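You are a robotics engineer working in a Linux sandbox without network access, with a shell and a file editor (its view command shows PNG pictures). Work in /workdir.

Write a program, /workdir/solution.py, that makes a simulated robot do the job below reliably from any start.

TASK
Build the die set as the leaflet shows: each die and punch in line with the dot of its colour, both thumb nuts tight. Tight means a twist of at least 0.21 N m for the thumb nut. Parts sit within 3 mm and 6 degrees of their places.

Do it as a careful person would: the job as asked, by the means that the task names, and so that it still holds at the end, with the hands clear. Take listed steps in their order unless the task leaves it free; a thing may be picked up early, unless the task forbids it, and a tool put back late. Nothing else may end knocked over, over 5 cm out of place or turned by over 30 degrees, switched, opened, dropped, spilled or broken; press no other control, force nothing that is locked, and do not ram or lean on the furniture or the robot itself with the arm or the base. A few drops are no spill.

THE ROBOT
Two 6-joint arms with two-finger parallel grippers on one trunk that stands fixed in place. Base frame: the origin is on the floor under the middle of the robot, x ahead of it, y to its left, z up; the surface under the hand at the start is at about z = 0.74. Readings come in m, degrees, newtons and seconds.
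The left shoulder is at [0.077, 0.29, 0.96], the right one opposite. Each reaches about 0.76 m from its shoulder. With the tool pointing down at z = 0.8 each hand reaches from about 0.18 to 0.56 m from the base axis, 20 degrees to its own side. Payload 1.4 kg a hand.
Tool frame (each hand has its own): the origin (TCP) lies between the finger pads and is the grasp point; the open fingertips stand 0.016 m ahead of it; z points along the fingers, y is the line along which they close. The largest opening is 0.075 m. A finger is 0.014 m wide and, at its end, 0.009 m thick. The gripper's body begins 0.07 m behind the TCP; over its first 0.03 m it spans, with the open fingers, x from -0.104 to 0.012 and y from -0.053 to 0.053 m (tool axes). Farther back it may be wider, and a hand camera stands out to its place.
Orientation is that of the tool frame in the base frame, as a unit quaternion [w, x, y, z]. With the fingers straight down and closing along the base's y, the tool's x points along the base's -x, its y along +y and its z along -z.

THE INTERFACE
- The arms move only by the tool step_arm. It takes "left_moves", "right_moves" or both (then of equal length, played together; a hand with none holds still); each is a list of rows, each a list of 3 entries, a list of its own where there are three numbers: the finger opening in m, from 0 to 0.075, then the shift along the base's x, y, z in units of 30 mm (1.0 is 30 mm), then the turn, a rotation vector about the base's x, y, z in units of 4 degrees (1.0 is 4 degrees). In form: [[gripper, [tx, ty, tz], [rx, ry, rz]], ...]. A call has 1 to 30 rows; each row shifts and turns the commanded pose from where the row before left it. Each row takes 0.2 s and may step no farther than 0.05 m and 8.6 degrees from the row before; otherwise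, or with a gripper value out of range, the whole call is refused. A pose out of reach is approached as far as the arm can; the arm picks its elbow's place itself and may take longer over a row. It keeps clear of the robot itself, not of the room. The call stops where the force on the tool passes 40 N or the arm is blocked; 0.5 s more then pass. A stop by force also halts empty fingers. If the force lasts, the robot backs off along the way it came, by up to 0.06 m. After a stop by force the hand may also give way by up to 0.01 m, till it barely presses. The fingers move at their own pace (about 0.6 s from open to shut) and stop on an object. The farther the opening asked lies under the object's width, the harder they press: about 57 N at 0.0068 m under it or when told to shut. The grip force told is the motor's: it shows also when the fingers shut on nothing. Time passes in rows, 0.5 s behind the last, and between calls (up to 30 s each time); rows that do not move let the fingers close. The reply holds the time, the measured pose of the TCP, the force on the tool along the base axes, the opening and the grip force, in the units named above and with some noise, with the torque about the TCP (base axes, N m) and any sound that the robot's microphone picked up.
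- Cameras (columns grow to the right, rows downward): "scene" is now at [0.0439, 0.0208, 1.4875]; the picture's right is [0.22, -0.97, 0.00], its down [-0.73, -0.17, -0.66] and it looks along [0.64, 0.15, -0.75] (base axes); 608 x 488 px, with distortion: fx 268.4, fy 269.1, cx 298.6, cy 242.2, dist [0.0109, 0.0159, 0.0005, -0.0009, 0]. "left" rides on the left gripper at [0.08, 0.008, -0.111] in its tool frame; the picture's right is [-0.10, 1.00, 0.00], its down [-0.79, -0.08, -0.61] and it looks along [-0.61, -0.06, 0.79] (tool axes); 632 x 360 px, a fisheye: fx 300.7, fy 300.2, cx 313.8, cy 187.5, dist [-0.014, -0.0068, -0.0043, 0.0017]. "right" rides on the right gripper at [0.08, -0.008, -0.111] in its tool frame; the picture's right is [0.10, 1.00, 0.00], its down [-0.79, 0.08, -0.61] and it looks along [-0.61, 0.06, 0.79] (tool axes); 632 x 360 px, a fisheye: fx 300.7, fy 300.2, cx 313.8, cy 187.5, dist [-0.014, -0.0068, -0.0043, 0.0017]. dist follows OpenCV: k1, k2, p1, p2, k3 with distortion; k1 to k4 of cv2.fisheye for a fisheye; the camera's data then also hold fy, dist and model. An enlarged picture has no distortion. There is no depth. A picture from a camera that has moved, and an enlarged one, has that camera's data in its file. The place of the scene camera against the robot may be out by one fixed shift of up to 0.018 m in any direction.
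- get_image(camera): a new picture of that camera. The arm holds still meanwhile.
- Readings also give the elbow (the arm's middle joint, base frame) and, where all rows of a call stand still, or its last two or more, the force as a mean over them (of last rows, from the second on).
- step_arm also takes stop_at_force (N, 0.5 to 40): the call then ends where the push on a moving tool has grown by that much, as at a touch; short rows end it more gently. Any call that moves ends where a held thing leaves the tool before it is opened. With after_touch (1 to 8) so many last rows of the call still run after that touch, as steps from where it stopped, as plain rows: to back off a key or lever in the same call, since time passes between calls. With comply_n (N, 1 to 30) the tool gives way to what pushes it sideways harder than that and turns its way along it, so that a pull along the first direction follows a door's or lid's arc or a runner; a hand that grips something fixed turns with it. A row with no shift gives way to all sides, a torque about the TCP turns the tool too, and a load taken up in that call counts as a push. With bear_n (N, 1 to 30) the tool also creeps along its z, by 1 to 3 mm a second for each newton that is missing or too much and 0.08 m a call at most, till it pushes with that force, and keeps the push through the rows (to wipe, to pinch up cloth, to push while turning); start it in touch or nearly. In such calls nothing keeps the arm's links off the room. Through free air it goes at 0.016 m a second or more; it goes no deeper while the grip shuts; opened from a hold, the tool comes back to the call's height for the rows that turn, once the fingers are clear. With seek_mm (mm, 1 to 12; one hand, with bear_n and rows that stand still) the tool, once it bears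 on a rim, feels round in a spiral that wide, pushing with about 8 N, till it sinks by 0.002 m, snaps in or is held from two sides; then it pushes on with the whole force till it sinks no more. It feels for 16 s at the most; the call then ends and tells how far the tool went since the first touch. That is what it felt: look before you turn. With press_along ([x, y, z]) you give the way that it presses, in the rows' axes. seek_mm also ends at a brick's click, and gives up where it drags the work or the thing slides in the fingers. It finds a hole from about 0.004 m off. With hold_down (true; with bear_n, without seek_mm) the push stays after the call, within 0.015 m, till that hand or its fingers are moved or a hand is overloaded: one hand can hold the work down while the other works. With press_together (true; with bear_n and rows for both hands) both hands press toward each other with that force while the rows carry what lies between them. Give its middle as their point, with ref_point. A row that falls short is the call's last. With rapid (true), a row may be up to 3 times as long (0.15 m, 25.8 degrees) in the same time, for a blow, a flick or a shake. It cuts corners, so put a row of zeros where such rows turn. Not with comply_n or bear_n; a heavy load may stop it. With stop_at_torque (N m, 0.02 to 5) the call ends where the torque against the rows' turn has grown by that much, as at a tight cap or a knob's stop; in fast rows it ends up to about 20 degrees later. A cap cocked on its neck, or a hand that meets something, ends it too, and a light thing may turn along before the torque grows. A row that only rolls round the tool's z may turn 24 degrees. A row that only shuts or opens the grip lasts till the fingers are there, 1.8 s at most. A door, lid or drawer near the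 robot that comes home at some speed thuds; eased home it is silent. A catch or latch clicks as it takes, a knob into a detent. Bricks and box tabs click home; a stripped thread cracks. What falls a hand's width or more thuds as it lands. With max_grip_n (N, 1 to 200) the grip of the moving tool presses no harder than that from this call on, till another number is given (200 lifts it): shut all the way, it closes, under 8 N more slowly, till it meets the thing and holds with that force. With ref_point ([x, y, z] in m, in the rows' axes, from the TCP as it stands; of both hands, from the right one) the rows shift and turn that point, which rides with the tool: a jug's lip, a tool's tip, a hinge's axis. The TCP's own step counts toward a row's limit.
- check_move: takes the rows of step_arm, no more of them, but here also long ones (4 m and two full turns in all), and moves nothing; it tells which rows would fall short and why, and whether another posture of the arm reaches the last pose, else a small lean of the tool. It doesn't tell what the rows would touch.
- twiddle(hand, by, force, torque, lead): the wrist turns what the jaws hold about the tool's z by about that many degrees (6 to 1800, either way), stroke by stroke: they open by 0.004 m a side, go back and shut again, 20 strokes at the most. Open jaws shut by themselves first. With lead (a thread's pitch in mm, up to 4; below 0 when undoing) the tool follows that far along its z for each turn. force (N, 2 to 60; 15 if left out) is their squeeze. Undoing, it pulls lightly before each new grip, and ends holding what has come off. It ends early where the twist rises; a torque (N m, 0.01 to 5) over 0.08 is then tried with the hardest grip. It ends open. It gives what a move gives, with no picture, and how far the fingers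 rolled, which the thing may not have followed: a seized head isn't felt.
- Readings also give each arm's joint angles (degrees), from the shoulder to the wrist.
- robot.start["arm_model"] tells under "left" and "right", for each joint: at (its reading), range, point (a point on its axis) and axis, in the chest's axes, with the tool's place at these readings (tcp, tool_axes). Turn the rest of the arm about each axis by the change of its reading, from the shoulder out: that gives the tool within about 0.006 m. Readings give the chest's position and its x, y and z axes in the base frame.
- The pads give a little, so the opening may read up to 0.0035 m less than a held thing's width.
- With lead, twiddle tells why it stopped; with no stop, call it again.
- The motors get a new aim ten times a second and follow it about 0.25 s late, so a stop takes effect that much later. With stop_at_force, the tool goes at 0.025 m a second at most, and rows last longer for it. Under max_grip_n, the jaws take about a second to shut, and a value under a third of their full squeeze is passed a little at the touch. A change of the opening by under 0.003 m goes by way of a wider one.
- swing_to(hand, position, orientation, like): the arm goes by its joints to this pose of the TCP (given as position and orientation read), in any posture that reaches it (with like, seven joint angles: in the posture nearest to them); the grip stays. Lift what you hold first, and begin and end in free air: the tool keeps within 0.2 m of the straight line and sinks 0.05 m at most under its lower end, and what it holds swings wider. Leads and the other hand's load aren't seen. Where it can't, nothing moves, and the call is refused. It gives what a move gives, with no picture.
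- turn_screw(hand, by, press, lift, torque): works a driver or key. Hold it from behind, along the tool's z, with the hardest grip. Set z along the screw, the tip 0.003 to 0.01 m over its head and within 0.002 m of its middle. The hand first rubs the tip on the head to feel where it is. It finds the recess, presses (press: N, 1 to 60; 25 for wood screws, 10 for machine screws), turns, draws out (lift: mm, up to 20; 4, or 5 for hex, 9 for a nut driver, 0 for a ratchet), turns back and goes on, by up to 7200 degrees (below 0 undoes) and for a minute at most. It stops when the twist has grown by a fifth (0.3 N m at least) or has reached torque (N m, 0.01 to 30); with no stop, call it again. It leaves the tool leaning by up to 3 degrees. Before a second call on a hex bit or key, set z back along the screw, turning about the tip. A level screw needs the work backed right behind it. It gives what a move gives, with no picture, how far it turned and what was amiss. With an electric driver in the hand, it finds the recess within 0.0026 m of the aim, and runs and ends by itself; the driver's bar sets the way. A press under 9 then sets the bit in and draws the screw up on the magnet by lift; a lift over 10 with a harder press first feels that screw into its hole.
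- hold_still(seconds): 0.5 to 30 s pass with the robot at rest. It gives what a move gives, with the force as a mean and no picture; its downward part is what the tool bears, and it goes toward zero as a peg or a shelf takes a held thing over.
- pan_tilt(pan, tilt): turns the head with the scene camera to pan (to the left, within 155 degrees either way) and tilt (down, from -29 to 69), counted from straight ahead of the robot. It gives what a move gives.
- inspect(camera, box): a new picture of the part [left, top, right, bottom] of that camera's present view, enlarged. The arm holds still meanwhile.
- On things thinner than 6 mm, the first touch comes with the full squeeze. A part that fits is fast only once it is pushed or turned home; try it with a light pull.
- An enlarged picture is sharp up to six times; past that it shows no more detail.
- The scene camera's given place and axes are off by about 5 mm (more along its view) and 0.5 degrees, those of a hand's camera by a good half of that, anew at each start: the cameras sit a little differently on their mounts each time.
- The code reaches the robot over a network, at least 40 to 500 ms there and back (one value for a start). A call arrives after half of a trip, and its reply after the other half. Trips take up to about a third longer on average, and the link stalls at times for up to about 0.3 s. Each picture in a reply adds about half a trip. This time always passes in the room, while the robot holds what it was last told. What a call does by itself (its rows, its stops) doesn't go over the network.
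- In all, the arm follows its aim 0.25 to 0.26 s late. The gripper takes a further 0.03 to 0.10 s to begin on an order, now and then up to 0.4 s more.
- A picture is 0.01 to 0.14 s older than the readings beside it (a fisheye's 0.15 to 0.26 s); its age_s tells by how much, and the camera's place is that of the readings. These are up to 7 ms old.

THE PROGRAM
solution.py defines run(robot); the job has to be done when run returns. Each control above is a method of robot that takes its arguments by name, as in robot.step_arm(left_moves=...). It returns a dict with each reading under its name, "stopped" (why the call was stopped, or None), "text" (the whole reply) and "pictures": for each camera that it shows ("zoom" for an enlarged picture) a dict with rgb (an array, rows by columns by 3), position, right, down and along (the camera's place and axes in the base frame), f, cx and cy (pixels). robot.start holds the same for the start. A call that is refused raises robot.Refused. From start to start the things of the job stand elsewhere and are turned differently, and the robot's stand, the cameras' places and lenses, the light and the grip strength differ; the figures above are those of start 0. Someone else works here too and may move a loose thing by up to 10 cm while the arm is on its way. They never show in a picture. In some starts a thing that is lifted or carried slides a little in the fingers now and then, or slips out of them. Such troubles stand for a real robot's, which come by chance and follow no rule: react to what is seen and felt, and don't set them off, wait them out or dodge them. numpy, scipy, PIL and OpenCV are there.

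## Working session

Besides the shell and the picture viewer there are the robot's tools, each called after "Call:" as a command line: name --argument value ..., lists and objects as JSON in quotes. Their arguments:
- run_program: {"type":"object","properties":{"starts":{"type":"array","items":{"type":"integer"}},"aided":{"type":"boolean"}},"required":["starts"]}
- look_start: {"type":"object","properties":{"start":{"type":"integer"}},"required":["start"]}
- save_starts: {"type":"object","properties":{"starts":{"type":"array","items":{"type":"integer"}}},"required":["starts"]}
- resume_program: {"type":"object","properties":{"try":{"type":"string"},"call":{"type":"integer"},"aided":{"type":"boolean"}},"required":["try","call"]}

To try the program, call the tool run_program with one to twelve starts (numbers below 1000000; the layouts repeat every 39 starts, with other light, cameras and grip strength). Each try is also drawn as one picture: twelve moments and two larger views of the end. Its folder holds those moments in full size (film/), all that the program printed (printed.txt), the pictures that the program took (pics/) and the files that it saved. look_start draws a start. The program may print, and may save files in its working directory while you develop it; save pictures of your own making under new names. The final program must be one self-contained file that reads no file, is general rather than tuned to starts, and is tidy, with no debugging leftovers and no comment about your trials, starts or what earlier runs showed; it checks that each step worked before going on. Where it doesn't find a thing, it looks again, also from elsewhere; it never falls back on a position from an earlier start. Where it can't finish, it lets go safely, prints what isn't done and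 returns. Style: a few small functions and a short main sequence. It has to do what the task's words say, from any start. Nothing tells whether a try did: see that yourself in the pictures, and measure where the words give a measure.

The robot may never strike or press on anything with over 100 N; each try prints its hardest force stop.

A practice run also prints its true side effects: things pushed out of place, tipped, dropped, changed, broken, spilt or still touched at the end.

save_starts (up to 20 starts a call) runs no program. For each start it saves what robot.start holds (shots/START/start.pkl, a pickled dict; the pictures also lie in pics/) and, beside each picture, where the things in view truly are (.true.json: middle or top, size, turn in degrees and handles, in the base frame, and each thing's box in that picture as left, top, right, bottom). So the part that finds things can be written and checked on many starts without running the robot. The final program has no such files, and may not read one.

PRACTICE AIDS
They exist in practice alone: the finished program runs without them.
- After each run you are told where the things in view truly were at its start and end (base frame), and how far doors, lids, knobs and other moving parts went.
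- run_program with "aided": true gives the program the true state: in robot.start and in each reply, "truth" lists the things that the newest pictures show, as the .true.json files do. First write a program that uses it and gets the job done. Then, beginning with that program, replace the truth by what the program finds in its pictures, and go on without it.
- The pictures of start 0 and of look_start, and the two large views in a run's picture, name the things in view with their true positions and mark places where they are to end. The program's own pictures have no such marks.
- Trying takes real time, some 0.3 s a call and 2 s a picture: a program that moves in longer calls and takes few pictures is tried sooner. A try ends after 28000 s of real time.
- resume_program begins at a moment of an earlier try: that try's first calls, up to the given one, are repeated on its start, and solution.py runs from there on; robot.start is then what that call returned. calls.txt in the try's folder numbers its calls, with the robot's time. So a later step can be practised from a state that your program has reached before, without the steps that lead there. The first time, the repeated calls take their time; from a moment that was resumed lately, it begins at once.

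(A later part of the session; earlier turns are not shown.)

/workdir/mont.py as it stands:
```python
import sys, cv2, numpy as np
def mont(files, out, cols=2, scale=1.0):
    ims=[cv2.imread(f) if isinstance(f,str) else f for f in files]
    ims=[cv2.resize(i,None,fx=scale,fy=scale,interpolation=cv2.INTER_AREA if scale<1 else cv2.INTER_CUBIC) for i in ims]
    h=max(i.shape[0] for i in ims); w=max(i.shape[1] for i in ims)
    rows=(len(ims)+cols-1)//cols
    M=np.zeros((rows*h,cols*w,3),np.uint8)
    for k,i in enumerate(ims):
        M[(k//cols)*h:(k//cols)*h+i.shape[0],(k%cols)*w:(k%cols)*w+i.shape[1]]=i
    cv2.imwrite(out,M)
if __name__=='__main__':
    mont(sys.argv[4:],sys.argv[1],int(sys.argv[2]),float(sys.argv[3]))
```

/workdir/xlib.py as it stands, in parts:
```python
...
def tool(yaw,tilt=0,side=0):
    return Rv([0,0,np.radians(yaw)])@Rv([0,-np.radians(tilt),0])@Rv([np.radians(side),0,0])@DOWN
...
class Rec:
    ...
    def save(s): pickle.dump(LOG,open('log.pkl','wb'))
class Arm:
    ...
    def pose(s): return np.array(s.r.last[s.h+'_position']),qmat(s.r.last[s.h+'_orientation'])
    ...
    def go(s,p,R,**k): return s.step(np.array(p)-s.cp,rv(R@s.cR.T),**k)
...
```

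```bash
cd /workdir; d=$(ls -d runs/* | tail -1); ls $d $d/pics; cat $d/printed.txt
```

```text
runs/004_start1:
calls.txt
film
film.png
log.pkl
pics
printed.txt
solution.py

runs/004_start1/pics:
000_left.json
000_left.png
000_right.json
000_right.png
000_scene.json
000_scene.png
075_left.json
075_left.png
076_zoom.json
076_zoom.png
079_left.json
079_left.png
080_zoom.json
080_zoom.png
082_left.json
082_left.png
083_zoom.json
083_zoom.png
/workdir/runs/004_start1 ['.link', 'solution.py', 'printed.txt', 'pics']
zero t 0.8 wall 0.83 err [0.  0.1 0. ] [0. 0. 0.] F [0.1, -0.2, -0.1] [-16.5, 9.5, 0.0, 97.2, 73.2, 90.5, -16.9] None
go t 2.0 wall 1.21 err [ 0.4 -3.1 -6.9] [-0.3438  0.573  -0.1146] F [0.3, 0.2, 2.8] [-11.3, 12.0, 0.0, 108.0, 59.3, 90.2, -11.2] None
zero t 2.8 wall 0.81 err [ 0.4 -3.  -6.9] [-0.3438  0.573   0.    ] F [0.6, 1.2, 1.9] [-11.3, 12.0, 0.0, 108.0, 59.3, 90.2, -11.2] None
zero t 4.5 wall 1.37 err [ 0.5 -3.  -6.8] [-0.3438  0.573   0.    ] F [-0.4, 1.2, 1.2] [-11.3, 12.0, 0.0, 108.1, 59.3, 90.2, -11.2] None
ax0 1 t 5.3 wall 0.86 err [ 1.3 -2.5 -4.9] [-0.3438  0.3438  0.    ] F [-1.2, 0.2, 2.1] [-11.2, 12.4, 0.0, 108.1, 59.2, 90.2, -11.1] None
ax0 1 t 6.1 wall 1.62 err [ 2.1 -2.3 -3.3] [-0.2292  0.2292  0.    ] F [-1.7, 1.3, -0.2] [-11.1, 12.7, 0.0, 108.0, 59.1, 90.2, -11.1] None
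ax0 1 t 6.9 wall 0.72 err [ 3.2 -2.3 -2.7] [-0.2292 -0.      0.    ] F [-2.9, 0.9, -0.3] [-11.1, 12.9, 0.0, 108.0, 59.1, 90.2, -11.1] None
ax0 1 t 7.7 wall 0.78 err [ 4.3 -2.  -1.8] [-0.2292 -0.2292  0.    ] F [-3.8, 1.5, -0.6] [-11.1, 13.1, 0.0, 108.0, 59.1, 90.2, -11.1] None
ax0 1 t 8.5 wall 0.72 err [ 5.1 -2.1 -1.4] [-0.1146 -0.3438  0.    ] F [-5.0, 0.8, 0.0] [-11.1, 13.3, 0.0, 107.9, 59.1, 90.2, -11.1] None
ax0 1 t 9.3 wall 0.69 err [ 5.1 -2.2 -0.8] [-0.1146 -0.3438  0.    ] F [-4.3, 0.6, -0.4] [-11.1, 13.5, 0.0, 107.7, 59.1, 90.2, -11.1] None
ax0 1 t 10.1 wall 0.78 err [ 4.3 -1.8 -1.1] [-0.2292 -0.2292  0.    ] F [-3.3, 0.0, -0.1] [-10.9, 13.7, 0.0, 107.4, 59.1, 90.2, -10.9] None
ax0 1 t 10.9 wall 0.79 err [ 4.8 -1.7 -0.7] [-0.1146 -0.3438  0.    ] F [-4.1, -0.3, -0.2] [-10.9, 13.9, 0.0, 107.3, 59.1, 90.2, -10.9] None
ax0 1 t 11.7 wall 1.44 err [ 3.9 -2.  -0.7] [-0.2292 -0.1146  0.    ] F [-3.8, 1.0, -0.1] [-10.9, 14.2, 0.0, 106.9, 59.1, 90.2, -10.9] None
ax0 1 t 12.4 wall 0.78 err [ 3.9 -2.4 -0.5] [-0.2292 -0.2292  0.    ] F [-4.0, -0.2, -0.4] [-10.9, 14.4, 0.0, 106.6, 59.1, 90.2, -10.9] None
ax0 -1 t 13.2 wall 0.73 err [ 2.9 -2.2 -0.6] [-0.2292 -0.2292  0.    ] F [-1.1, 2.0, 0.2] [-10.9, 14.4, 0.0, 106.6, 59.1, 90.2, -10.9] None
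ax0 -1 t 14.0 wall 0.68 err [ 1.9 -2.5 -0.6] [-0.2292 -0.1146  0.    ] F [2.7, 0.8, 0.6] [-10.9, 14.4, 0.0, 106.7, 59.1, 90.2, -10.9] None
ax0 -1 t 14.8 wall 0.72 err [ 0.9 -2.3 -0.6] [-0.2292 -0.1146  0.    ] F [-0.7, 0.6, 0.1] [-10.9, 14.4, 0.0, 106.7, 59.1, 90.2, -10.9] None
ax0 -1 t 15.6 wall 0.66 err [-0.3 -2.3 -0.5] [-0.2292 -0.1146  0.    ] F [4.3, 2.2, 0.5] [-10.9, 14.4, 0.0, 106.7, 59.0, 90.2, -10.9] None
ax0 -1 t 16.4 wall 0.71 err [ 0.4 -1.7  0.9] [-0.1146 -0.3438  0.    ] F [3.1, 1.2, 0.2] [-10.9, 14.4, 0.0, 107.1, 58.9, 90.2, -10.9] None
ax0 -1 t 17.1 wall 1.45 err [-0.5 -1.6  0.9] [-0.1146 -0.3438  0.    ] F [5.1, 1.6, 0.6] [-10.9, 14.3, 0.0, 107.1, 58.9, 90.2, -10.9] None
ax0 -1 t 17.9 wall 0.79 err [ 0.  -1.4  1.1] [-0.1146 -0.4584  0.    ] F [3.7, 1.0, 0.4] [-10.9, 14.2, 0.0, 107.4, 58.9, 90.2, -10.9] None
ax0 -1 t 18.7 wall 0.81 err [ 0.1 -1.6  1.3] [-0.1146 -0.4584  0.    ] F [2.7, 1.2, 0.5] [-10.9, 14.0, 0.0, 107.6, 58.8, 90.2, -10.9] None
ax0 -1 t 19.6 wall 0.94 err [ 0.1 -1.   1.5] [-0.1146 -0.4584  0.    ] F [4.3, 0.7, 0.5] [-10.9, 13.8, 0.0, 107.9, 58.8, 90.2, -10.9] None
ax0 -1 t 20.3 wall 0.74 err [ 0.  -1.2  1.6] [-0.1146 -0.4584  0.    ] F [4.1, 0.8, -0.4] [-10.9, 13.6, 0.0, 108.2, 58.7, 90.2, -10.9] None
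ax1 1 t 21.1 wall 0.74 err [ 0.2 -0.7  1.5] [-0.1146 -0.4584 -0.2292] F [2.9, 0.9, 0.2] [-11.1, 13.6, 0.0, 108.2, 58.7, 90.2, -10.9] None
ax1 1 t 21.9 wall 0.75 err [0.3 0.2 1.5] [-0.1146 -0.4584 -0.2292] F [3.4, 1.6, 0.7] [-11.1, 13.6, 0.0, 108.2, 58.7, 90.2, -10.9] None
ax1 1 t 22.7 wall 1.56 err [0.4 0.9 1.5] [-0.1146 -0.4584 -0.2292] F [4.2, -0.6, 0.5] [-11.2, 13.6, 0.0, 108.2, 58.7, 90.2, -10.9] None
ax1 1 t 23.5 wall 0.92 err [0.8 0.6 1.5] [-0.1146 -0.4584 -0.1146] F [1.9, 0.0, 0.8] [-11.4, 13.6, 0.0, 108.2, 58.7, 90.2, -11.2] None
ax1 1 t 24.3 wall 0.74 err [0.7 1.2 1.6] [-0.1146 -0.4584 -0.1146] F [1.8, -1.2, -0.2] [-11.4, 13.6, 0.0, 108.2, 58.7, 90.2, -11.3] None
ax1 1 t 25.0 wall 0.84 err [1.  1.  1.4] [-0.1146 -0.4584 -0.2292] F [3.4, 0.4, 0.5] [-11.7, 13.6, 0.0, 108.2, 58.7, 90.2, -11.5] None
ax1 1 t 25.8 wall 0.84 err [1.1 0.3 1.3] [-0.1146 -0.4584 -0.2292] F [0.6, -0.6, -0.4] [-11.9, 13.6, 0.0, 108.2, 58.7, 90.2, -11.8] None
ax1 1 t 26.6 wall 0.81 err [1.1 1.1 1.3] [-0.1146 -0.4584 -0.2292] F [0.6, -1.6, -0.8] [-12.0, 13.6, 0.0, 108.2, 58.7, 90.2, -11.8] None
ax1 1 t 27.6 wall 0.93 err [1.5 0.7 1.4] [-0.1146 -0.4584 -0.2292] F [-0.1, -1.2, -0.5] [-12.2, 13.6, 0.0, 108.2, 58.7, 90.2, -12.0] None
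ax1 1 t 28.4 wall 1.44 err [1.5 1.6 1.4] [-0.1146 -0.4584 -0.2292] F [0.6, -1.4, -1.6] [-12.2, 13.6, 0.0, 108.2, 58.7, 90.2, -12.0] None
ax1 -1 t 29.3 wall 0.86 err [1.4 0.7 1.4] [-0.1146 -0.4584 -0.2292] F [0.8, -0.9, -0.5] [-12.2, 13.6, 0.0, 108.2, 58.7, 90.2, -12.0] None
ax1 -1 t 30.1 wall 0.78 err [1.3 0.1 1.4] [-0.1146 -0.4584 -0.1146] F [0.9, -0.6, -0.3] [-12.1, 13.6, 0.0, 108.2, 58.7, 90.2, -12.0] None
ax1 -1 t 30.9 wall 0.84 err [ 1.1 -0.3  1.4] [-0.1146 -0.4584 -0.1146] F [3.2, 0.5, -0.5] [-12.1, 13.6, 0.0, 108.2, 58.6, 90.2, -12.0] None
ax1 -1 t 31.7 wall 0.78 err [ 1.1 -0.9  1.5] [-0.1146 -0.4584  0.    ] F [1.0, 0.8, -0.2] [-12.0, 13.6, 0.0, 108.2, 58.7, 90.2, -12.0] None
ax1 -1 t 32.5 wall 0.81 err [ 1.1 -1.7  1.2] [-0.1146 -0.4584  0.    ] F [1.0, 0.3, -0.6] [-11.9, 13.6, 0.0, 108.2, 58.7, 90.2, -12.0] None
ax1 -1 t 33.3 wall 0.87 err [ 1.  -2.6  1.3] [-0.1146 -0.4584  0.    ] F [0.7, 0.7, -0.4] [-11.9, 13.6, 0.0, 108.2, 58.6, 90.2, -11.9] None
ax1 -1 t 34.1 wall 1.39 err [ 0.8 -2.8  1.2] [-0.1146 -0.4584 -0.1146] F [2.9, 2.0, 0.3] [-11.8, 13.6, 0.0, 108.2, 58.6, 90.2, -11.7] None
ax1 -1 t 34.9 wall 0.79 err [ 0.7 -3.3  1.7] [-0.1146 -0.4584  0.    ] F [2.5, 2.0, 0.6] [-11.7, 13.6, 0.0, 108.2, 58.6, 90.2, -11.6] None
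ax1 -1 t 35.6 wall 0.67 err [ 0.7 -3.   1.3] [-0.1146 -0.4584 -0.1146] F [3.9, 2.1, -0.3] [-11.4, 13.5, 0.0, 108.2, 58.7, 90.2, -11.4] None
ax1 -1 t 36.4 wall 0.65 err [ 0.2 -2.4  1.2] [-0.1146 -0.4584  0.    ] F [3.4, 1.1, -0.2] [-11.1, 13.5, 0.0, 108.3, 58.6, 90.2, -11.1] None
ax2 1 t 37.2 wall 0.76 err [ 0.4 -2.4  1.9] [-0.1146 -0.4584  0.    ] F [1.8, 0.4, -0.3] [-11.2, 13.4, 0.0, 108.3, 58.7, 90.2, -11.1] None
ax2 1 t 38.0 wall 0.68 err [ 0.4 -2.4  2.9] [-0.1146 -0.4584  0.    ] F [2.2, 0.9, -0.4] [-11.2, 13.4, 0.0, 108.3, 58.7, 90.2, -11.1] None
ax2 1 t 38.8 wall 0.60 err [ 0.7 -2.   3.7] [-0.1146 -0.4584  0.    ] F [1.7, 1.5, -1.6] [-11.2, 13.3, 0.0, 108.3, 58.7, 90.2, -11.1] None
ax2 1 t 39.6 wall 1.25 err [ 1.6 -2.1  3.8] [-0.1146 -0.4584  0.    ] F [0.3, 1.3, -2.5] [-11.1, 13.2, 0.0, 108.3, 59.0, 90.2, -11.1] None
ax2 1 t 40.4 wall 0.63 err [ 1.9 -1.9  3.9] [-0.1146 -0.4584  0.    ] F [1.8, 1.5, -1.7] [-11.1, 13.0, 0.0, 108.3, 59.1, 90.2, -11.1] None
ax2 1 t 41.1 wall 0.74 err [ 2.8 -1.6  4.3] [-0.     -0.6875 -0.1146] F [-1.1, 1.0, -1.4] [-11.1, 13.0, 0.0, 108.3, 59.4, 90.2, -11.0] None
ax2 1 t 41.9 wall 0.73 err [ 2.9 -1.6  4.7] [-0.     -0.6875 -0.1146] F [-1.2, 0.4, -2.4] [-11.1, 13.0, 0.0, 108.1, 59.6, 90.2, -11.0] None
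ax2 1 t 42.7 wall 0.82 err [ 1.8 -1.7  4.1] [-0.1146 -0.573  -0.1146] F [-0.9, -0.5, -2.0] [-11.1, 13.0, 0.0, 107.7, 59.8, 90.2, -11.0] None
ax2 1 t 43.5 wall 0.74 err [ 2.4 -1.6  4.6] [-0.     -0.6875 -0.1146] F [-2.4, -0.2, -2.7] [-11.1, 12.9, 0.0, 107.7, 60.1, 90.2, -11.0] None
ax2 1 t 44.4 wall 0.82 err [ 1.9 -1.6  3.8] [-0.1146 -0.573  -0.1146] F [-1.6, -0.7, -2.0] [-11.1, 12.9, 0.0, 107.3, 60.4, 90.2, -11.0] None
ax2 -1 t 45.2 wall 1.44 err [ 1.7 -1.6  2.8] [-0.1146 -0.573   0.    ] F [-0.8, 0.8, -1.9] [-11.1, 12.9, 0.0, 107.3, 60.3, 90.2, -11.0] None
ax2 -1 t 46.0 wall 0.80 err [ 1.6 -1.6  1.9] [-0.1146 -0.4584  0.    ] F [0.5, 0.3, -1.9] [-11.1, 12.9, 0.0, 107.3, 60.3, 90.2, -11.0] None
ax2 -1 t 46.8 wall 0.80 err [ 1.5 -1.6  0.9] [-0.1146 -0.4584  0.    ] F [1.5, 1.2, -0.3] [-11.1, 12.9, 0.0, 107.3, 60.3, 90.2, -11.0] None
ax2 -1 t 47.6 wall 0.83 err [ 1.4 -1.6 -0.1] [-0.1146 -0.4584  0.    ] F [2.9, 1.5, 0.3] [-11.1, 12.9, 0.0, 107.3, 60.2, 90.2, -11.0] None
ax2 -1 t 48.4 wall 0.76 err [ 0.6 -1.7 -0.7] [-0.1146 -0.3438  0.    ] F [1.8, 1.4, 0.0] [-11.1, 12.9, 0.0, 107.3, 60.1, 90.2, -11.0] None
ax2 -1 t 49.2 wall 0.82 err [ 0.2 -1.9 -1.1] [-0.1146 -0.2292  0.    ] F [2.6, 1.1, 1.2] [-11.1, 12.9, 0.0, 107.5, 59.8, 90.2, -11.0] None
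ax2 -1 t 49.9 wall 0.74 err [-0.2 -1.8 -2.2] [-0.1146 -0.1146  0.    ] F [2.0, 1.4, 1.4] [-11.1, 12.9, 0.0, 107.5, 59.7, 90.2, -11.0] None
ax2 -1 t 50.7 wall 1.38 err [ 0.3 -1.9 -1.6] [-0.2292 -0.1146  0.    ] F [2.3, 0.9, 0.7] [-11.0, 12.9, 0.0, 107.8, 59.3, 90.2, -11.0] None
ax2 -1 t 51.5 wall 0.75 err [ 0.4 -1.7 -1.6] [-0.1146 -0.1146  0.    ] F [1.9, 1.3, 1.6] [-11.0, 12.9, 0.0, 108.1, 59.1, 90.2, -11.0] None
ax2 -1 t 52.3 wall 0.70 err [ 0.4 -1.7 -1.6] [-0.2292 -0.      0.    ] F [0.8, -0.3, 0.4] [-11.0, 12.9, 0.0, 108.3, 58.8, 90.2, -11.0] None
go t 53.3 wall 1.02 err [-1.   0.9  0.4] [-0.1146 -0.4584 -0.1146] F [4.8, 0.2, 0.9] [-19.1, 9.6, 0.0, 112.8, 57.9, 90.2, -18.9] None
2.1347403526306152 taken
1.9850893020629883 1.72 times; it has an f, cx and cy of its own
go t 55.5 wall 1.46 err [-0.3  1.6  0.5] [-0.0685 -0.1469  0.5921] F [4.1, 0.6, 1.1] [-24.6, 9.6, 0.0, 112.9, 57.8, 90.2, 14.8] None
2.721562623977661 taken
2.1464643478393555 1.72 times; it has an f, cx and cy of its own
go t 59.1 wall 2.99 err [-1.8 -0.9  0.5] [-0.0784 -0.2153 -0.7386] F [2.2, 2.0, 0.8] [-14.8, 6.2, 0.0, 116.8, 57.2, 90.1, -54.0] None
2.0115602016448975 taken
2.0110373497009277 1.72 times; it has an f, cx and cy of its own
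```

```bash
cd /workdir; d=runs/004_start1; python3 mont.py tmp/a.png 2 1.25 $d/pics/07[5-9]*.png $d/pics/08*.png; cat $d/pics/076_zoom.json
```

```text
{"position": [0.222, 0.4074, 1.0129], "right": [0.0949, 0.9955, -0.0001], "down": [0.7918, -0.0754, 0.6061], "along": [0.6034, -0.0576, -0.7953], "f": 518.4, "cx": 310.4, "cy": 331.9, "age_s": 0.176}
```

View /workdir/tmp/a.png

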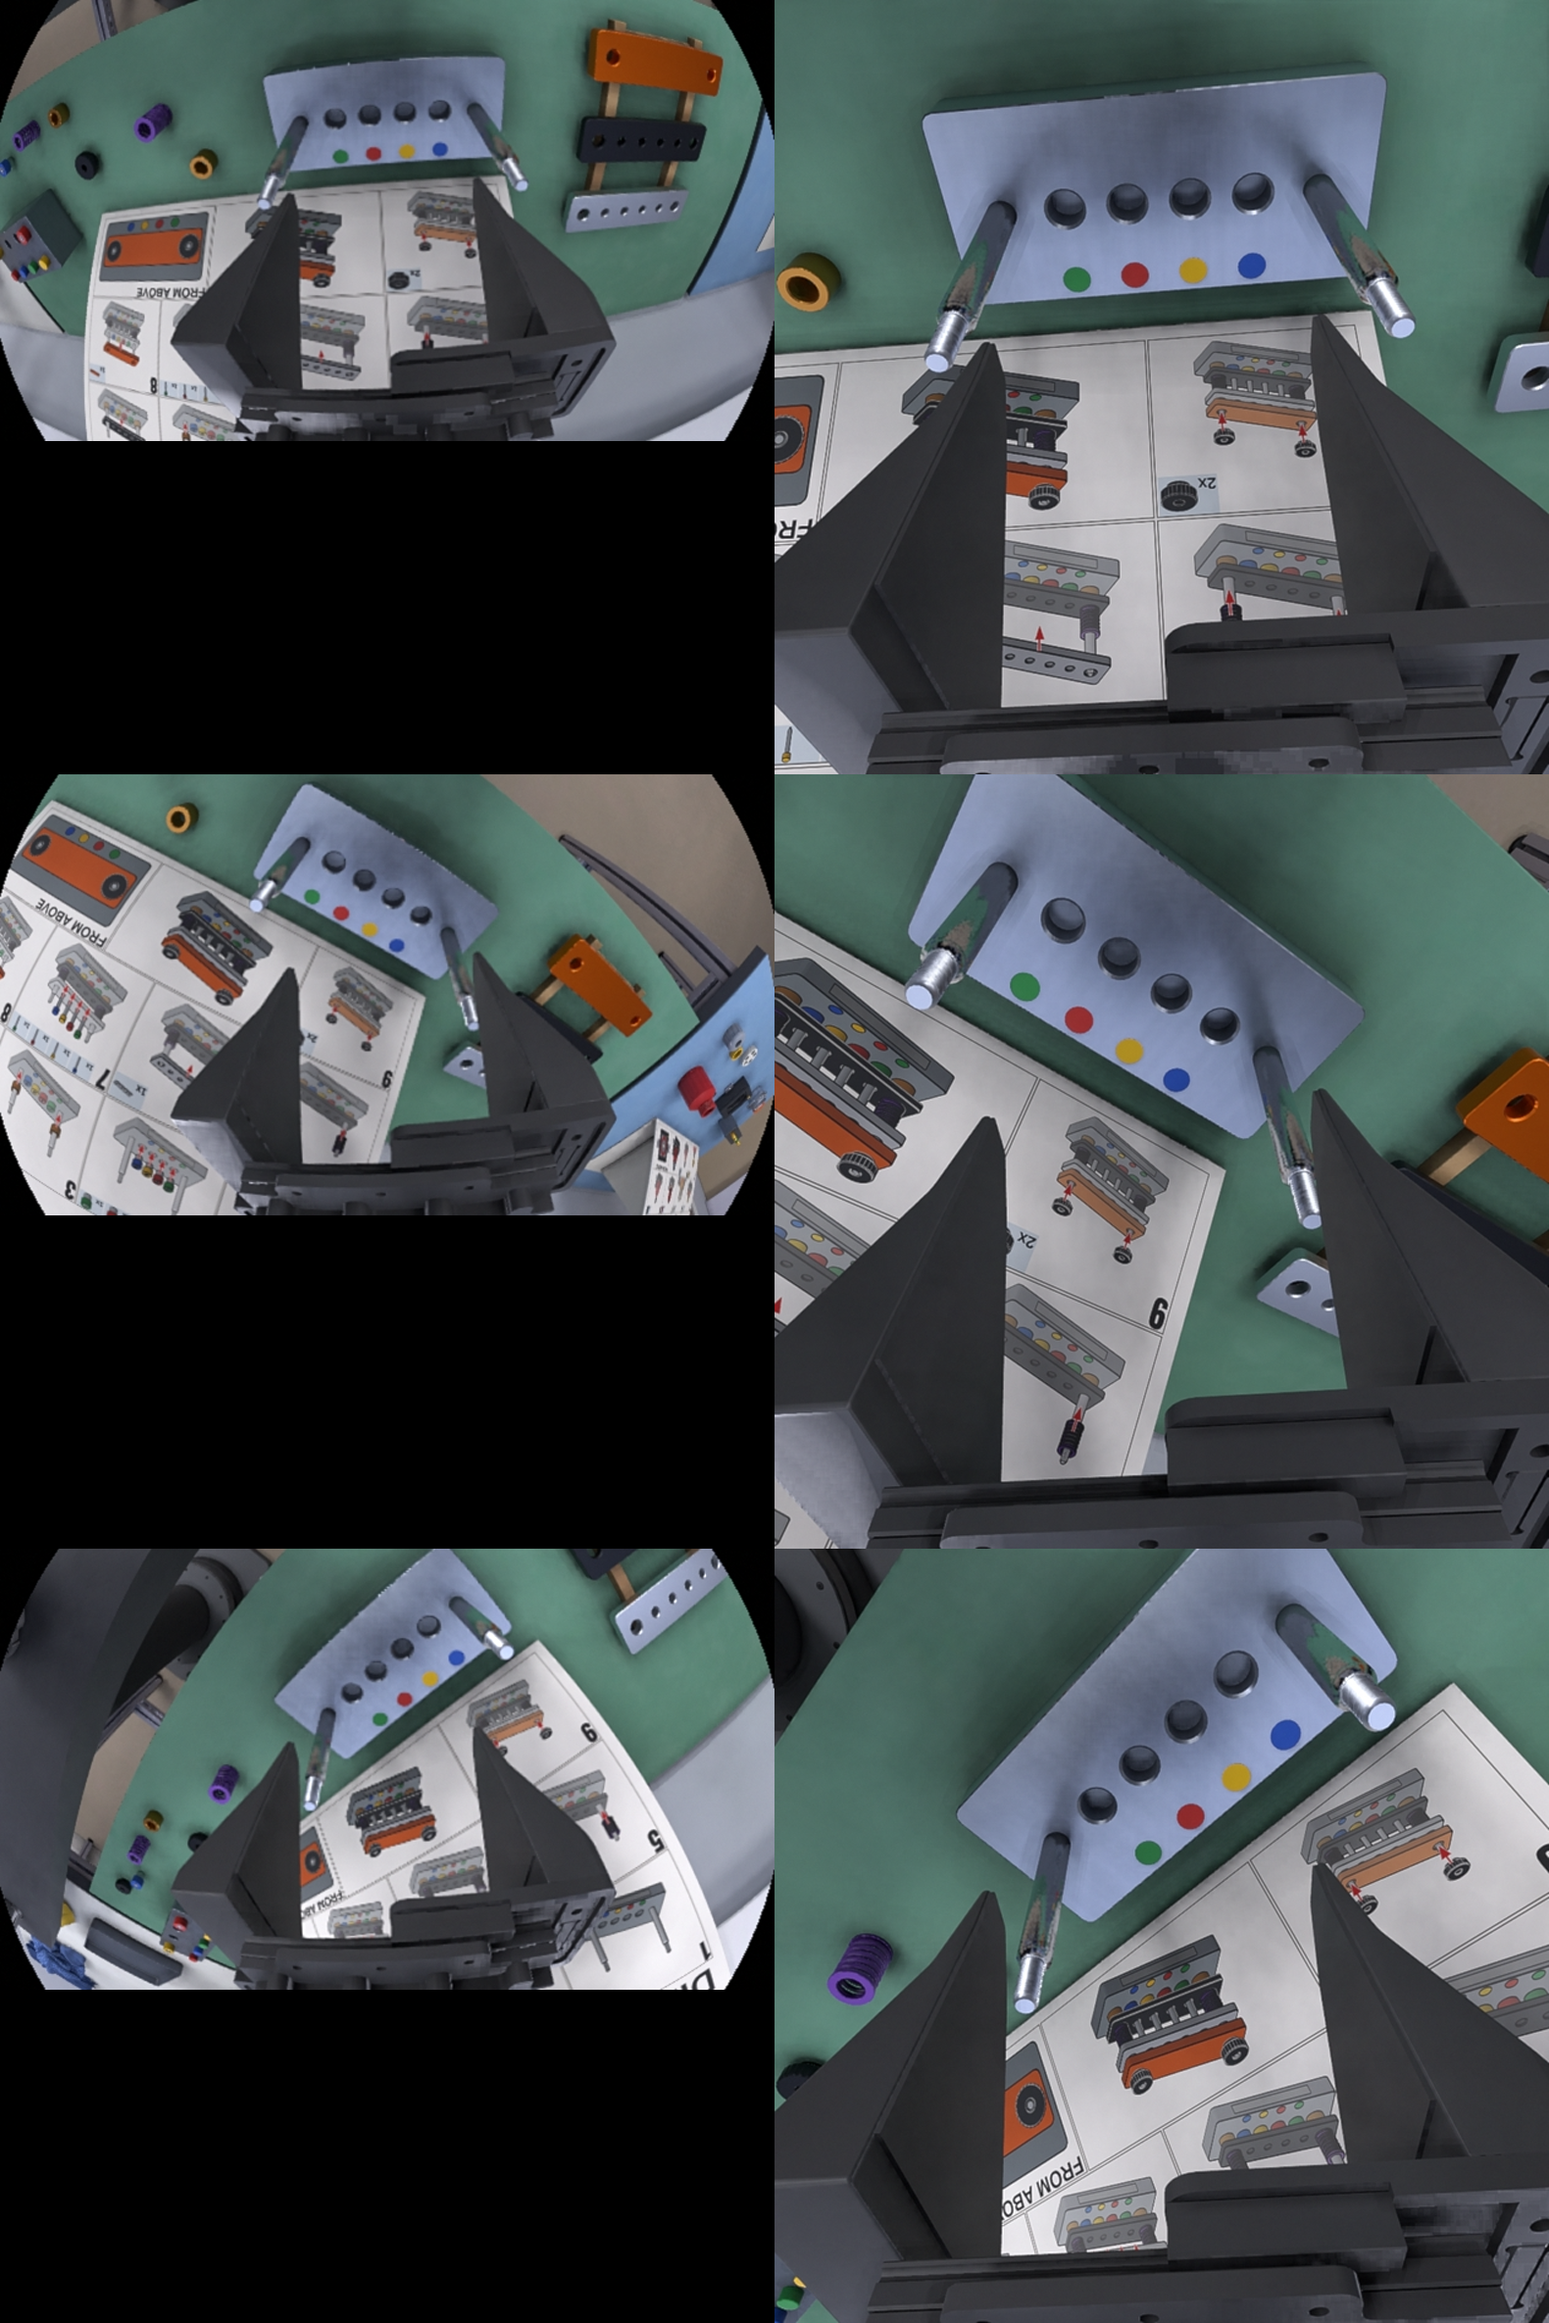

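```bash
cd /workdir; cat >> xlib.py <<'EOF'
def pix(pic,P):
    d=np.array(P)-pic['position']; x,y,z=d@pic['right'],d@pic['down'],d@pic['along']
    if pic.get('model')=='fisheye':
        r=np.hypot(x,y); th=np.arctan2(r,z); k=pic['dist']; t=th*(1+k[0]*th**2+k[1]*th**4+k[2]*th**6+k[3]*th**8)
        return np.array([pic['cx']+pic['f']*t*x/r,pic['cy']+pic['fy']*t*y/r])
    return np.array([pic['cx']+pic['f']*x/z,pic['cy']+pic['f']*y/z])
def box(uv,h): return [int(uv[0]-h),int(uv[1]-h),int(uv[0]+h),int(uv[1]+h)]
EOF
cat > x2.py <<'EOF'
def run(robot):
    rob=Rec(robot); L=Arm(rob,'left'); R=Arm(rob,'right')
    sc=robot.start['pictures']['scene']
    L.go([0.30,0.15,0.97],tool(-20))
    R.go([0.30,-0.22,1.05],tool(90,50))
    def shots():
        r=rob.get_image(camera='right')
        p,Rm=L.pose()
        rob.inspect(camera='right',box=box(pix(r['pictures']['right'],p+Rm@[0,0,-0.06]),100))
        rob.inspect(camera='scene',box=box(pix(sc,p+Rm@[0,0,-0.06]),60))
    L.go([0.30,0.12,0.97],tool(0)); shots()
    L.g=0.019
    L.go([0.30,0.12,0.97],tool(0),still=4); shots()
    L.go([0.30,0.10,0.97],tool(-90)); shots()
    L.go([0.30,0.05,1.0],tool(-90,50)); shots()
    rob.save()
EOF
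cat xlib.py x2.py > solution.py
```

```text
(no output)
```

Call:
run_program --starts '[13]'

```text
start 13: the program ran to its end; ended at 21 s after 18 calls; force stops 0; side effects: none; picture: runs/005_start13/film.png
truly, at the start (base frame, m): die set base middle [0.491, 0.184, 0.804], turned 97.0 degrees; green die middle [0.377, -0.227, 0.752], turned -106.0 degrees; green punch middle [0.58, -0.245, 0.777], turned -96.0 degrees; red die middle [0.541, -0.2, 0.798], turned -96.0 degrees; red punch middle [0.571, -0.325, 0.777], turned -96.0 degrees; yellow die middle [0.527, -0.32, 0.798], turned -96.0 degrees; yellow punch middle [0.584, -0.205, 0.777], turned -96.0 degrees; blue die middle [0.452, -0.423, 0.752], turned -103.0 degrees; blue punch middle [0.575, -0.285, 0.777], turned -96.0 degrees; black stripper plate middle [0.488, 0.429, 0.756], turned -77.0 degrees; silver punch plate middle [0.561, 0.447, 0.757], turned -77.0 degrees; orange top plate middle [0.385, 0.447, 0.758], turned 95.0 degrees; bronze spacer middle [0.391, 0.164, 0.748], turned -172.0 degrees; purple spring middle [0.423, -0.254, 0.756], turned 111.0 degrees; bronze spacer middle [0.376, 0.106, 0.748], turned -146.0 degrees; purple spring middle [0.544, -0.405, 0.756], turned -111.0 degrees
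truly, at the end (base frame, m): die set base middle [0.491, 0.184, 0.804], turned 97.0 degrees; green die middle [0.377, -0.227, 0.752], turned -106.0 degrees; green punch middle [0.58, -0.245, 0.777], turned -96.0 degrees; red die middle [0.541, -0.2, 0.798], turned -96.0 degrees; red punch middle [0.571, -0.325, 0.777], turned -96.0 degrees; yellow die middle [0.527, -0.32, 0.798], turned -96.0 degrees; yellow punch middle [0.584, -0.205, 0.777], turned -96.0 degrees; blue die middle [0.452, -0.423, 0.752], turned -103.0 degrees; blue punch middle [0.575, -0.285, 0.777], turned -96.0 degrees; black stripper plate middle [0.488, 0.429, 0.756], turned -77.0 degrees; silver punch plate middle [0.561, 0.447, 0.757], turned -77.0 degrees; orange top plate middle [0.385, 0.447, 0.758], turned 95.0 degrees; bronze spacer middle [0.391, 0.164, 0.748], turned -172.0 degrees; purple spring middle [0.423, -0.254, 0.756], turned 111.0 degrees; bronze spacer middle [0.376, 0.106, 0.748], turned -146.0 degrees; purple spring middle [0.544, -0.405, 0.756], turned -111.0 degrees
```

```bash
cd /workdir; d=$(ls -d runs/* | tail -1); cat $d/printed.txt; python3 mont.py tmp/a.png 4 0.75 $(ls $d/pics/*zoom.png)
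```

```text
(no output)
```

View /workdir/tmp/a.png

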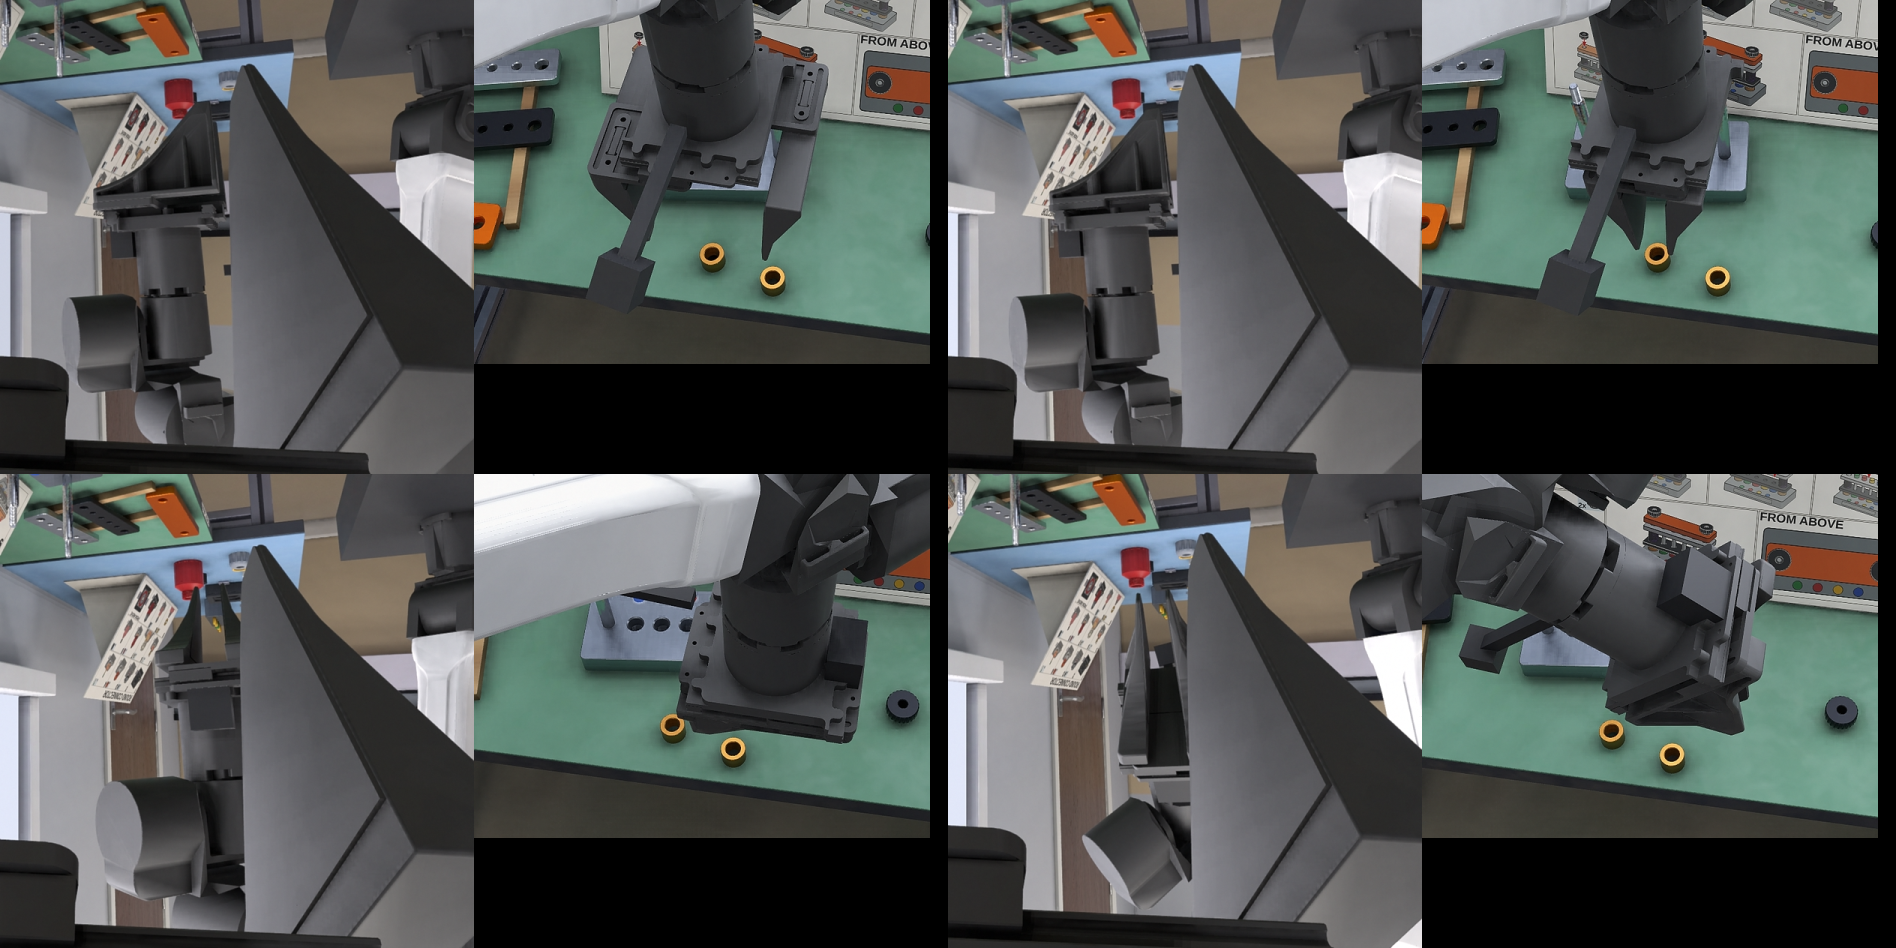

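```bash
cd /workdir; cat > vlib.py <<'EOF'
import numpy as np, cv2, pickle
from scipy.spatial.transform import Rotation as Rot
from scipy.optimize import least_squares
np.set_printoptions(precision=4,suppress=True,linewidth=200)
def Rv(v): return Rot.from_rotvec(v).as_matrix()
def rv(R): return Rot.from_matrix(R).as_rotvec()
def qmat(q): return Rot.from_quat([q[1],q[2],q[3],q[0]]).as_matrix()
def Rz(d): return Rv([0,0,np.radians(d)])
def camR(p):
    U,_,V=np.linalg.svd(np.array([p['right'],p['down'],p['along']]).T); return U@V
def proj(p,Pc):
    return np.stack([p['cx']+p['f']*Pc[...,0]/Pc[...,2],p['cy']+p['f']*Pc[...,1]/Pc[...,2]],-1)
def circle(c,r,n=24,a0=0,a1=360):
    a=np.radians(a0+(np.arange(n)+.5)*(a1-a0)/n)
    return np.array(c)+r*np.stack([np.cos(a),np.sin(a),0*a],1), np.stack([-np.sin(a),np.cos(a),0*a],1)
def line(a,b,n):
    a=np.array(a,float);b=np.array(b,float);t=(np.arange(n)+.5)/n
    return a+t[:,None]*(b-a), np.tile((b-a)/np.linalg.norm(b-a),(n,1))
def search(img,uv,nrm,L):
    s=np.arange(-L-1,L+1.01,0.5)
    xy=(uv[:,None]+s[None,:,None]*nrm[:,None]).astype(np.float32)
    pr=cv2.remap(img,xy[...,0],xy[...,1],cv2.INTER_LINEAR,borderMode=cv2.BORDER_REPLICATE)
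    g=np.linalg.norm(pr[:,2:]-pr[:,:-2],axis=2); s=s[1:-1]
    k=np.argmax(g[:,1:-1],1)+1; i=np.arange(len(k))
    a,b,c=g[i,k-1],g[i,k],g[i,k+1]
    return s[k]+0.5*np.clip(0.5*(a-c)/np.minimum(a-2*b+c,-1e-6),-1,1), b
def zooms(run):
    out=[];last=None
    for n,k,r in pickle.load(open(run+'/log.pkl','rb')):
        if 'left_position' in r: last=r
        if n=='inspect': out.append((k['camera'],r['pictures']['zoom'],last))
    return out
def draw(im,uv,col=(0,0,255)):
    for u in uv:
        if np.all(np.abs(u)<1e4): cv2.circle(im,tuple(np.round(u*16).astype(int)),10,col,-1,cv2.LINE_AA,4)
EOF
cat > g1.py <<'EOF'
from vlib import *
from mont import mont
Z=zooms('runs/004_start1')
Rb=Rz(89);pb=np.array([0.311,0.404,0.76])
# rough picks (pixels of the montage / 1.2405): dots g,r,y,b, pillar tops
k=1/1.2405
picks=[[(1090,283),(1149,278),(1208,273),(1267,268),(950,366),(1421,331),(1077,211),(1268,194)],
[(1037,999),(1092,1032),(1143,1064),(1190,1093),(930,1009),(1327,1236),(1076,931),(1234,1038)],
[(1162,1876),(1205,1839),(1251,1799),(1301,1756),(1038,2031),(1398,1738),(1111,1827),(1250,1694)]]
def pts(g): return np.array([[-1.5*g[0],g[1],0],[-.5*g[0],g[1],0],[.5*g[0],g[1],0],[1.5*g[0],g[1],0],[-g[2],0,g[3]],[g[2],0,g[3]],[-1.5*g[0],0,0],[1.5*g[0],0,0]])
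g0=np.array([0.024,-0.03,0.06,0.108,0.0055,0.008,0.003,0.085,0.04])
X=[]
for i,(c,p,l) in enumerate(Z):
    uv=(np.array(picks[i])-[784,784*i])*k
    K=np.array([[p['f'],0,p['cx']],[0,p['f'],p['cy']],[0,0,1]])
    ok,r,t=cv2.solvePnP(pts(g0),uv,K,None,flags=cv2.SOLVEPNP_SQPNP)
    X+=list(r.ravel())+list(t.ravel())
def model(g):
    P=pts(g); C=[circle(P[i],g[4]) for i in range(4)]+[circle([x*g[0],0,0],g[5]) for x in(-1.5,-.5,.5,1.5)]+[circle(P[i],g[6],12) for i in (4,5)]
    a,b=g[7],g[8]
    C+=[line([-a+.008,s*b,0],[a-.008,s*b,0],40) for s in(-1,1)]+[line([s*a,-b+.008,0],[s*a,b-.008,0],20) for s in(-1,1)]
    return np.vstack([c[0] for c in C]),np.vstack([c[1] for c in C])
x=np.r_[X,g0]
for L in (6,4,3,2,2):
    obs=[]
    for i,(c,p,l) in enumerate(Z):
        P,T=model(x[18:]);R=Rv(x[6*i:6*i+3]);t=x[6*i+3:6*i+6]
        uv=proj(p,P@R.T+t);d=proj(p,(P+1e-4*T)@R.T+t)-uv;n=np.stack([d[:,1],-d[:,0]],1);n/=np.linalg.norm(n,axis=1)[:,None]
        s,w=search(p['rgb'].astype(np.float32),uv,n,L); obs.append((uv+s[:,None]*n,n,w>8))
    def res(x):
        o=[[(x[25]-0.085)*1e5]]
        P,_=model(x[18:])
        for i,(c,p,l) in enumerate(Z):
            e,n,w=obs[i]; o.append((((proj(p,P@Rv(x[6*i:6*i+3]).T+x[6*i+3:6*i+6])-e)*n).sum(1))[w])
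        return np.concatenate(o)
    r=least_squares(res,x,loss='cauchy',f_scale=0.4,x_scale='jac');x=r.x
    print(x[18:]*1000,np.median(np.abs(r.fun)))
ims=[]
for i,(c,p,l) in enumerate(Z):
    R=Rv(x[6*i:6*i+3]);t=x[6*i+3:6*i+6]
    Rc=Rb@R.T; pc=pb-Rc@t
    print('cam err',(pc-p['position'])*1000,np.degrees(rv(Rc@camR(p).T)))
    im=p['rgb'][:,:,::-1].copy();draw(im,proj(p,model(x[18:])[0]@R.T+t));ims.append(im[:340])
mont(ims[:2],'tmp/a.png',2,1.3)
EOF
python3 g1.py
```

```text
[ 24.     -30.      60.     108.       5.5      8.       3.      85.      38.9389] 0.9549207793510578
[ 25.1386 -31.2333  63.2054 104.9889   5.956    8.4336   2.9806  85.      39.773 ] 0.13470408714628224
[ 25.1537 -31.2511  63.2659 105.0196   5.9885   8.445    3.0155  85.      39.8035] 0.11245934402846285
[ 25.1579 -31.2422  63.3069 104.9583   5.9876   8.4555   3.0049  85.      39.8005] 0.09705308768001811
[ 25.1573 -31.243   63.2975 104.9731   5.989    8.4534   3.0091  85.      39.8   ] 0.09587756284894652
cam err [-5.7371  0.0392 -3.1963] [ 0.8678 -1.4396 -0.0501]
cam err [-5.9837 -1.2461 -3.9565] [ 0.8934 -1.4167 -0.1455]
cam err [-5.6644  1.9131 -1.5045] [ 0.8005 -1.5723  0.348 ]
```

View /workdir/tmp/a.png

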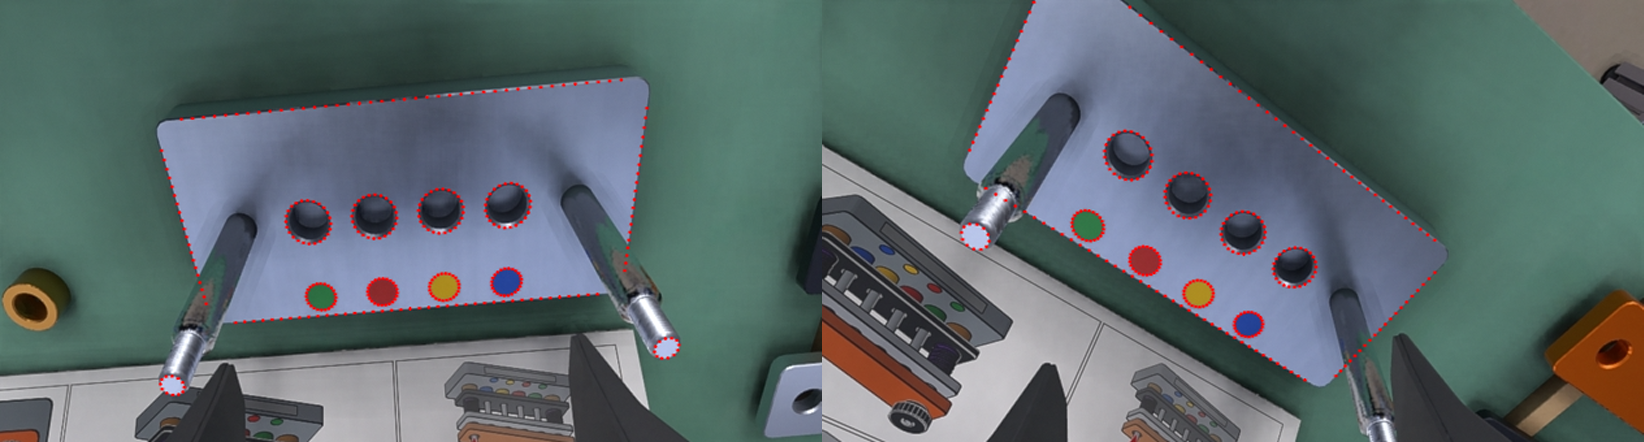

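```bash
cd /workdir; cat > k1.py <<'EOF'
from vlib import *
S=[pickle.load(open(f'shots/{s}/start.pkl','rb')) for s in range(20)]
rows=[]
for d in S:
    for h,sg in (('left',1),('right',-1)):
        m=d['arm_model'][h]; P=np.array(m['point']);A=np.array(m['axis']);q=np.array(m['at'])
        T=np.array(m['tool_axes']).T; tcp=np.array(m['tcp'])
        az=np.degrees(np.arctan2(P[4,1]-P[0,1],P[4,0]-P[0,0]))
        ua=P[3]-P[1];fa=P[4]-P[3]
        ang=lambda v:np.degrees(np.arctan2(v[0]*np.cos(np.radians(az))+v[1]*np.sin(np.radians(az)),v[2]))
        w=P[5]+A[5]*((P[6]-P[5])@A[5])
        pc=d['pictures'][h]; R=qmat(d[h+'_orientation'])
        rows.append([az+sg*q[0],np.linalg.norm((P[1]-P[0])[:2]),np.linalg.norm(ua),np.linalg.norm(fa),ang(ua)-q[1],ang(fa)-q[1]-q[3],np.linalg.norm(w-P[4]),*(T.T@(tcp-w)),*(tcp+[0,0,.96]-d[h+'_position']),*(R.T@(pc['position']-d[h+'_position']))*[1,sg,1],pc['f'],pc['cx'],pc['cy']])
rows=np.array(rows);print(rows.mean(0));print(rows.std(0))
print([ (d['pictures']['scene']['f'],d['pictures']['scene']['rgb'].shape,d['pictures']['left']['rgb'].shape,d['pictures']['left']['model']) for d in S[:6]])
for d in S[:3]:
    R=qmat(d['left_orientation']);print((R.T@camR(d['pictures']['left'])).ravel())
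EOF
python3 k1.py
```

```text
[  0.0018   0.02     0.264    0.2522  -0.0014 -13.7611   0.074    0.044   -0.       0.1663  -0.      -0.      -0.       0.0802   0.0079  -0.1119 300.7    313.8    187.5   ]
[0.0074 0.     0.     0.     0.0105 0.0093 0.     0.     0.     0.     0.0001 0.0001 0.0001 0.0005 0.0005 0.0006 0.     0.     0.    ]
[(268.4, (488, 608, 3), (360, 632, 3), 'fisheye'), (262.5, (488, 608, 3), (360, 632, 3), 'fisheye'), (263.0, (488, 608, 3), (360, 632, 3), 'fisheye'), (265.4, (488, 608, 3), (360, 632, 3), 'fisheye'), (251.2, (488, 608, 3), (360, 632, 3), 'fisheye'), (283.8, (488, 608, 3), (360, 632, 3), 'fisheye')]
[-0.0981 -0.7875 -0.6085  0.9952 -0.0781 -0.0593 -0.0008 -0.6114  0.7913]
[-0.0971 -0.7868 -0.6095  0.9953 -0.0763 -0.0602  0.0008 -0.6124  0.7905]
[-0.0984 -0.7863 -0.6099  0.9951 -0.0775 -0.0606  0.0004 -0.613   0.7901]
```

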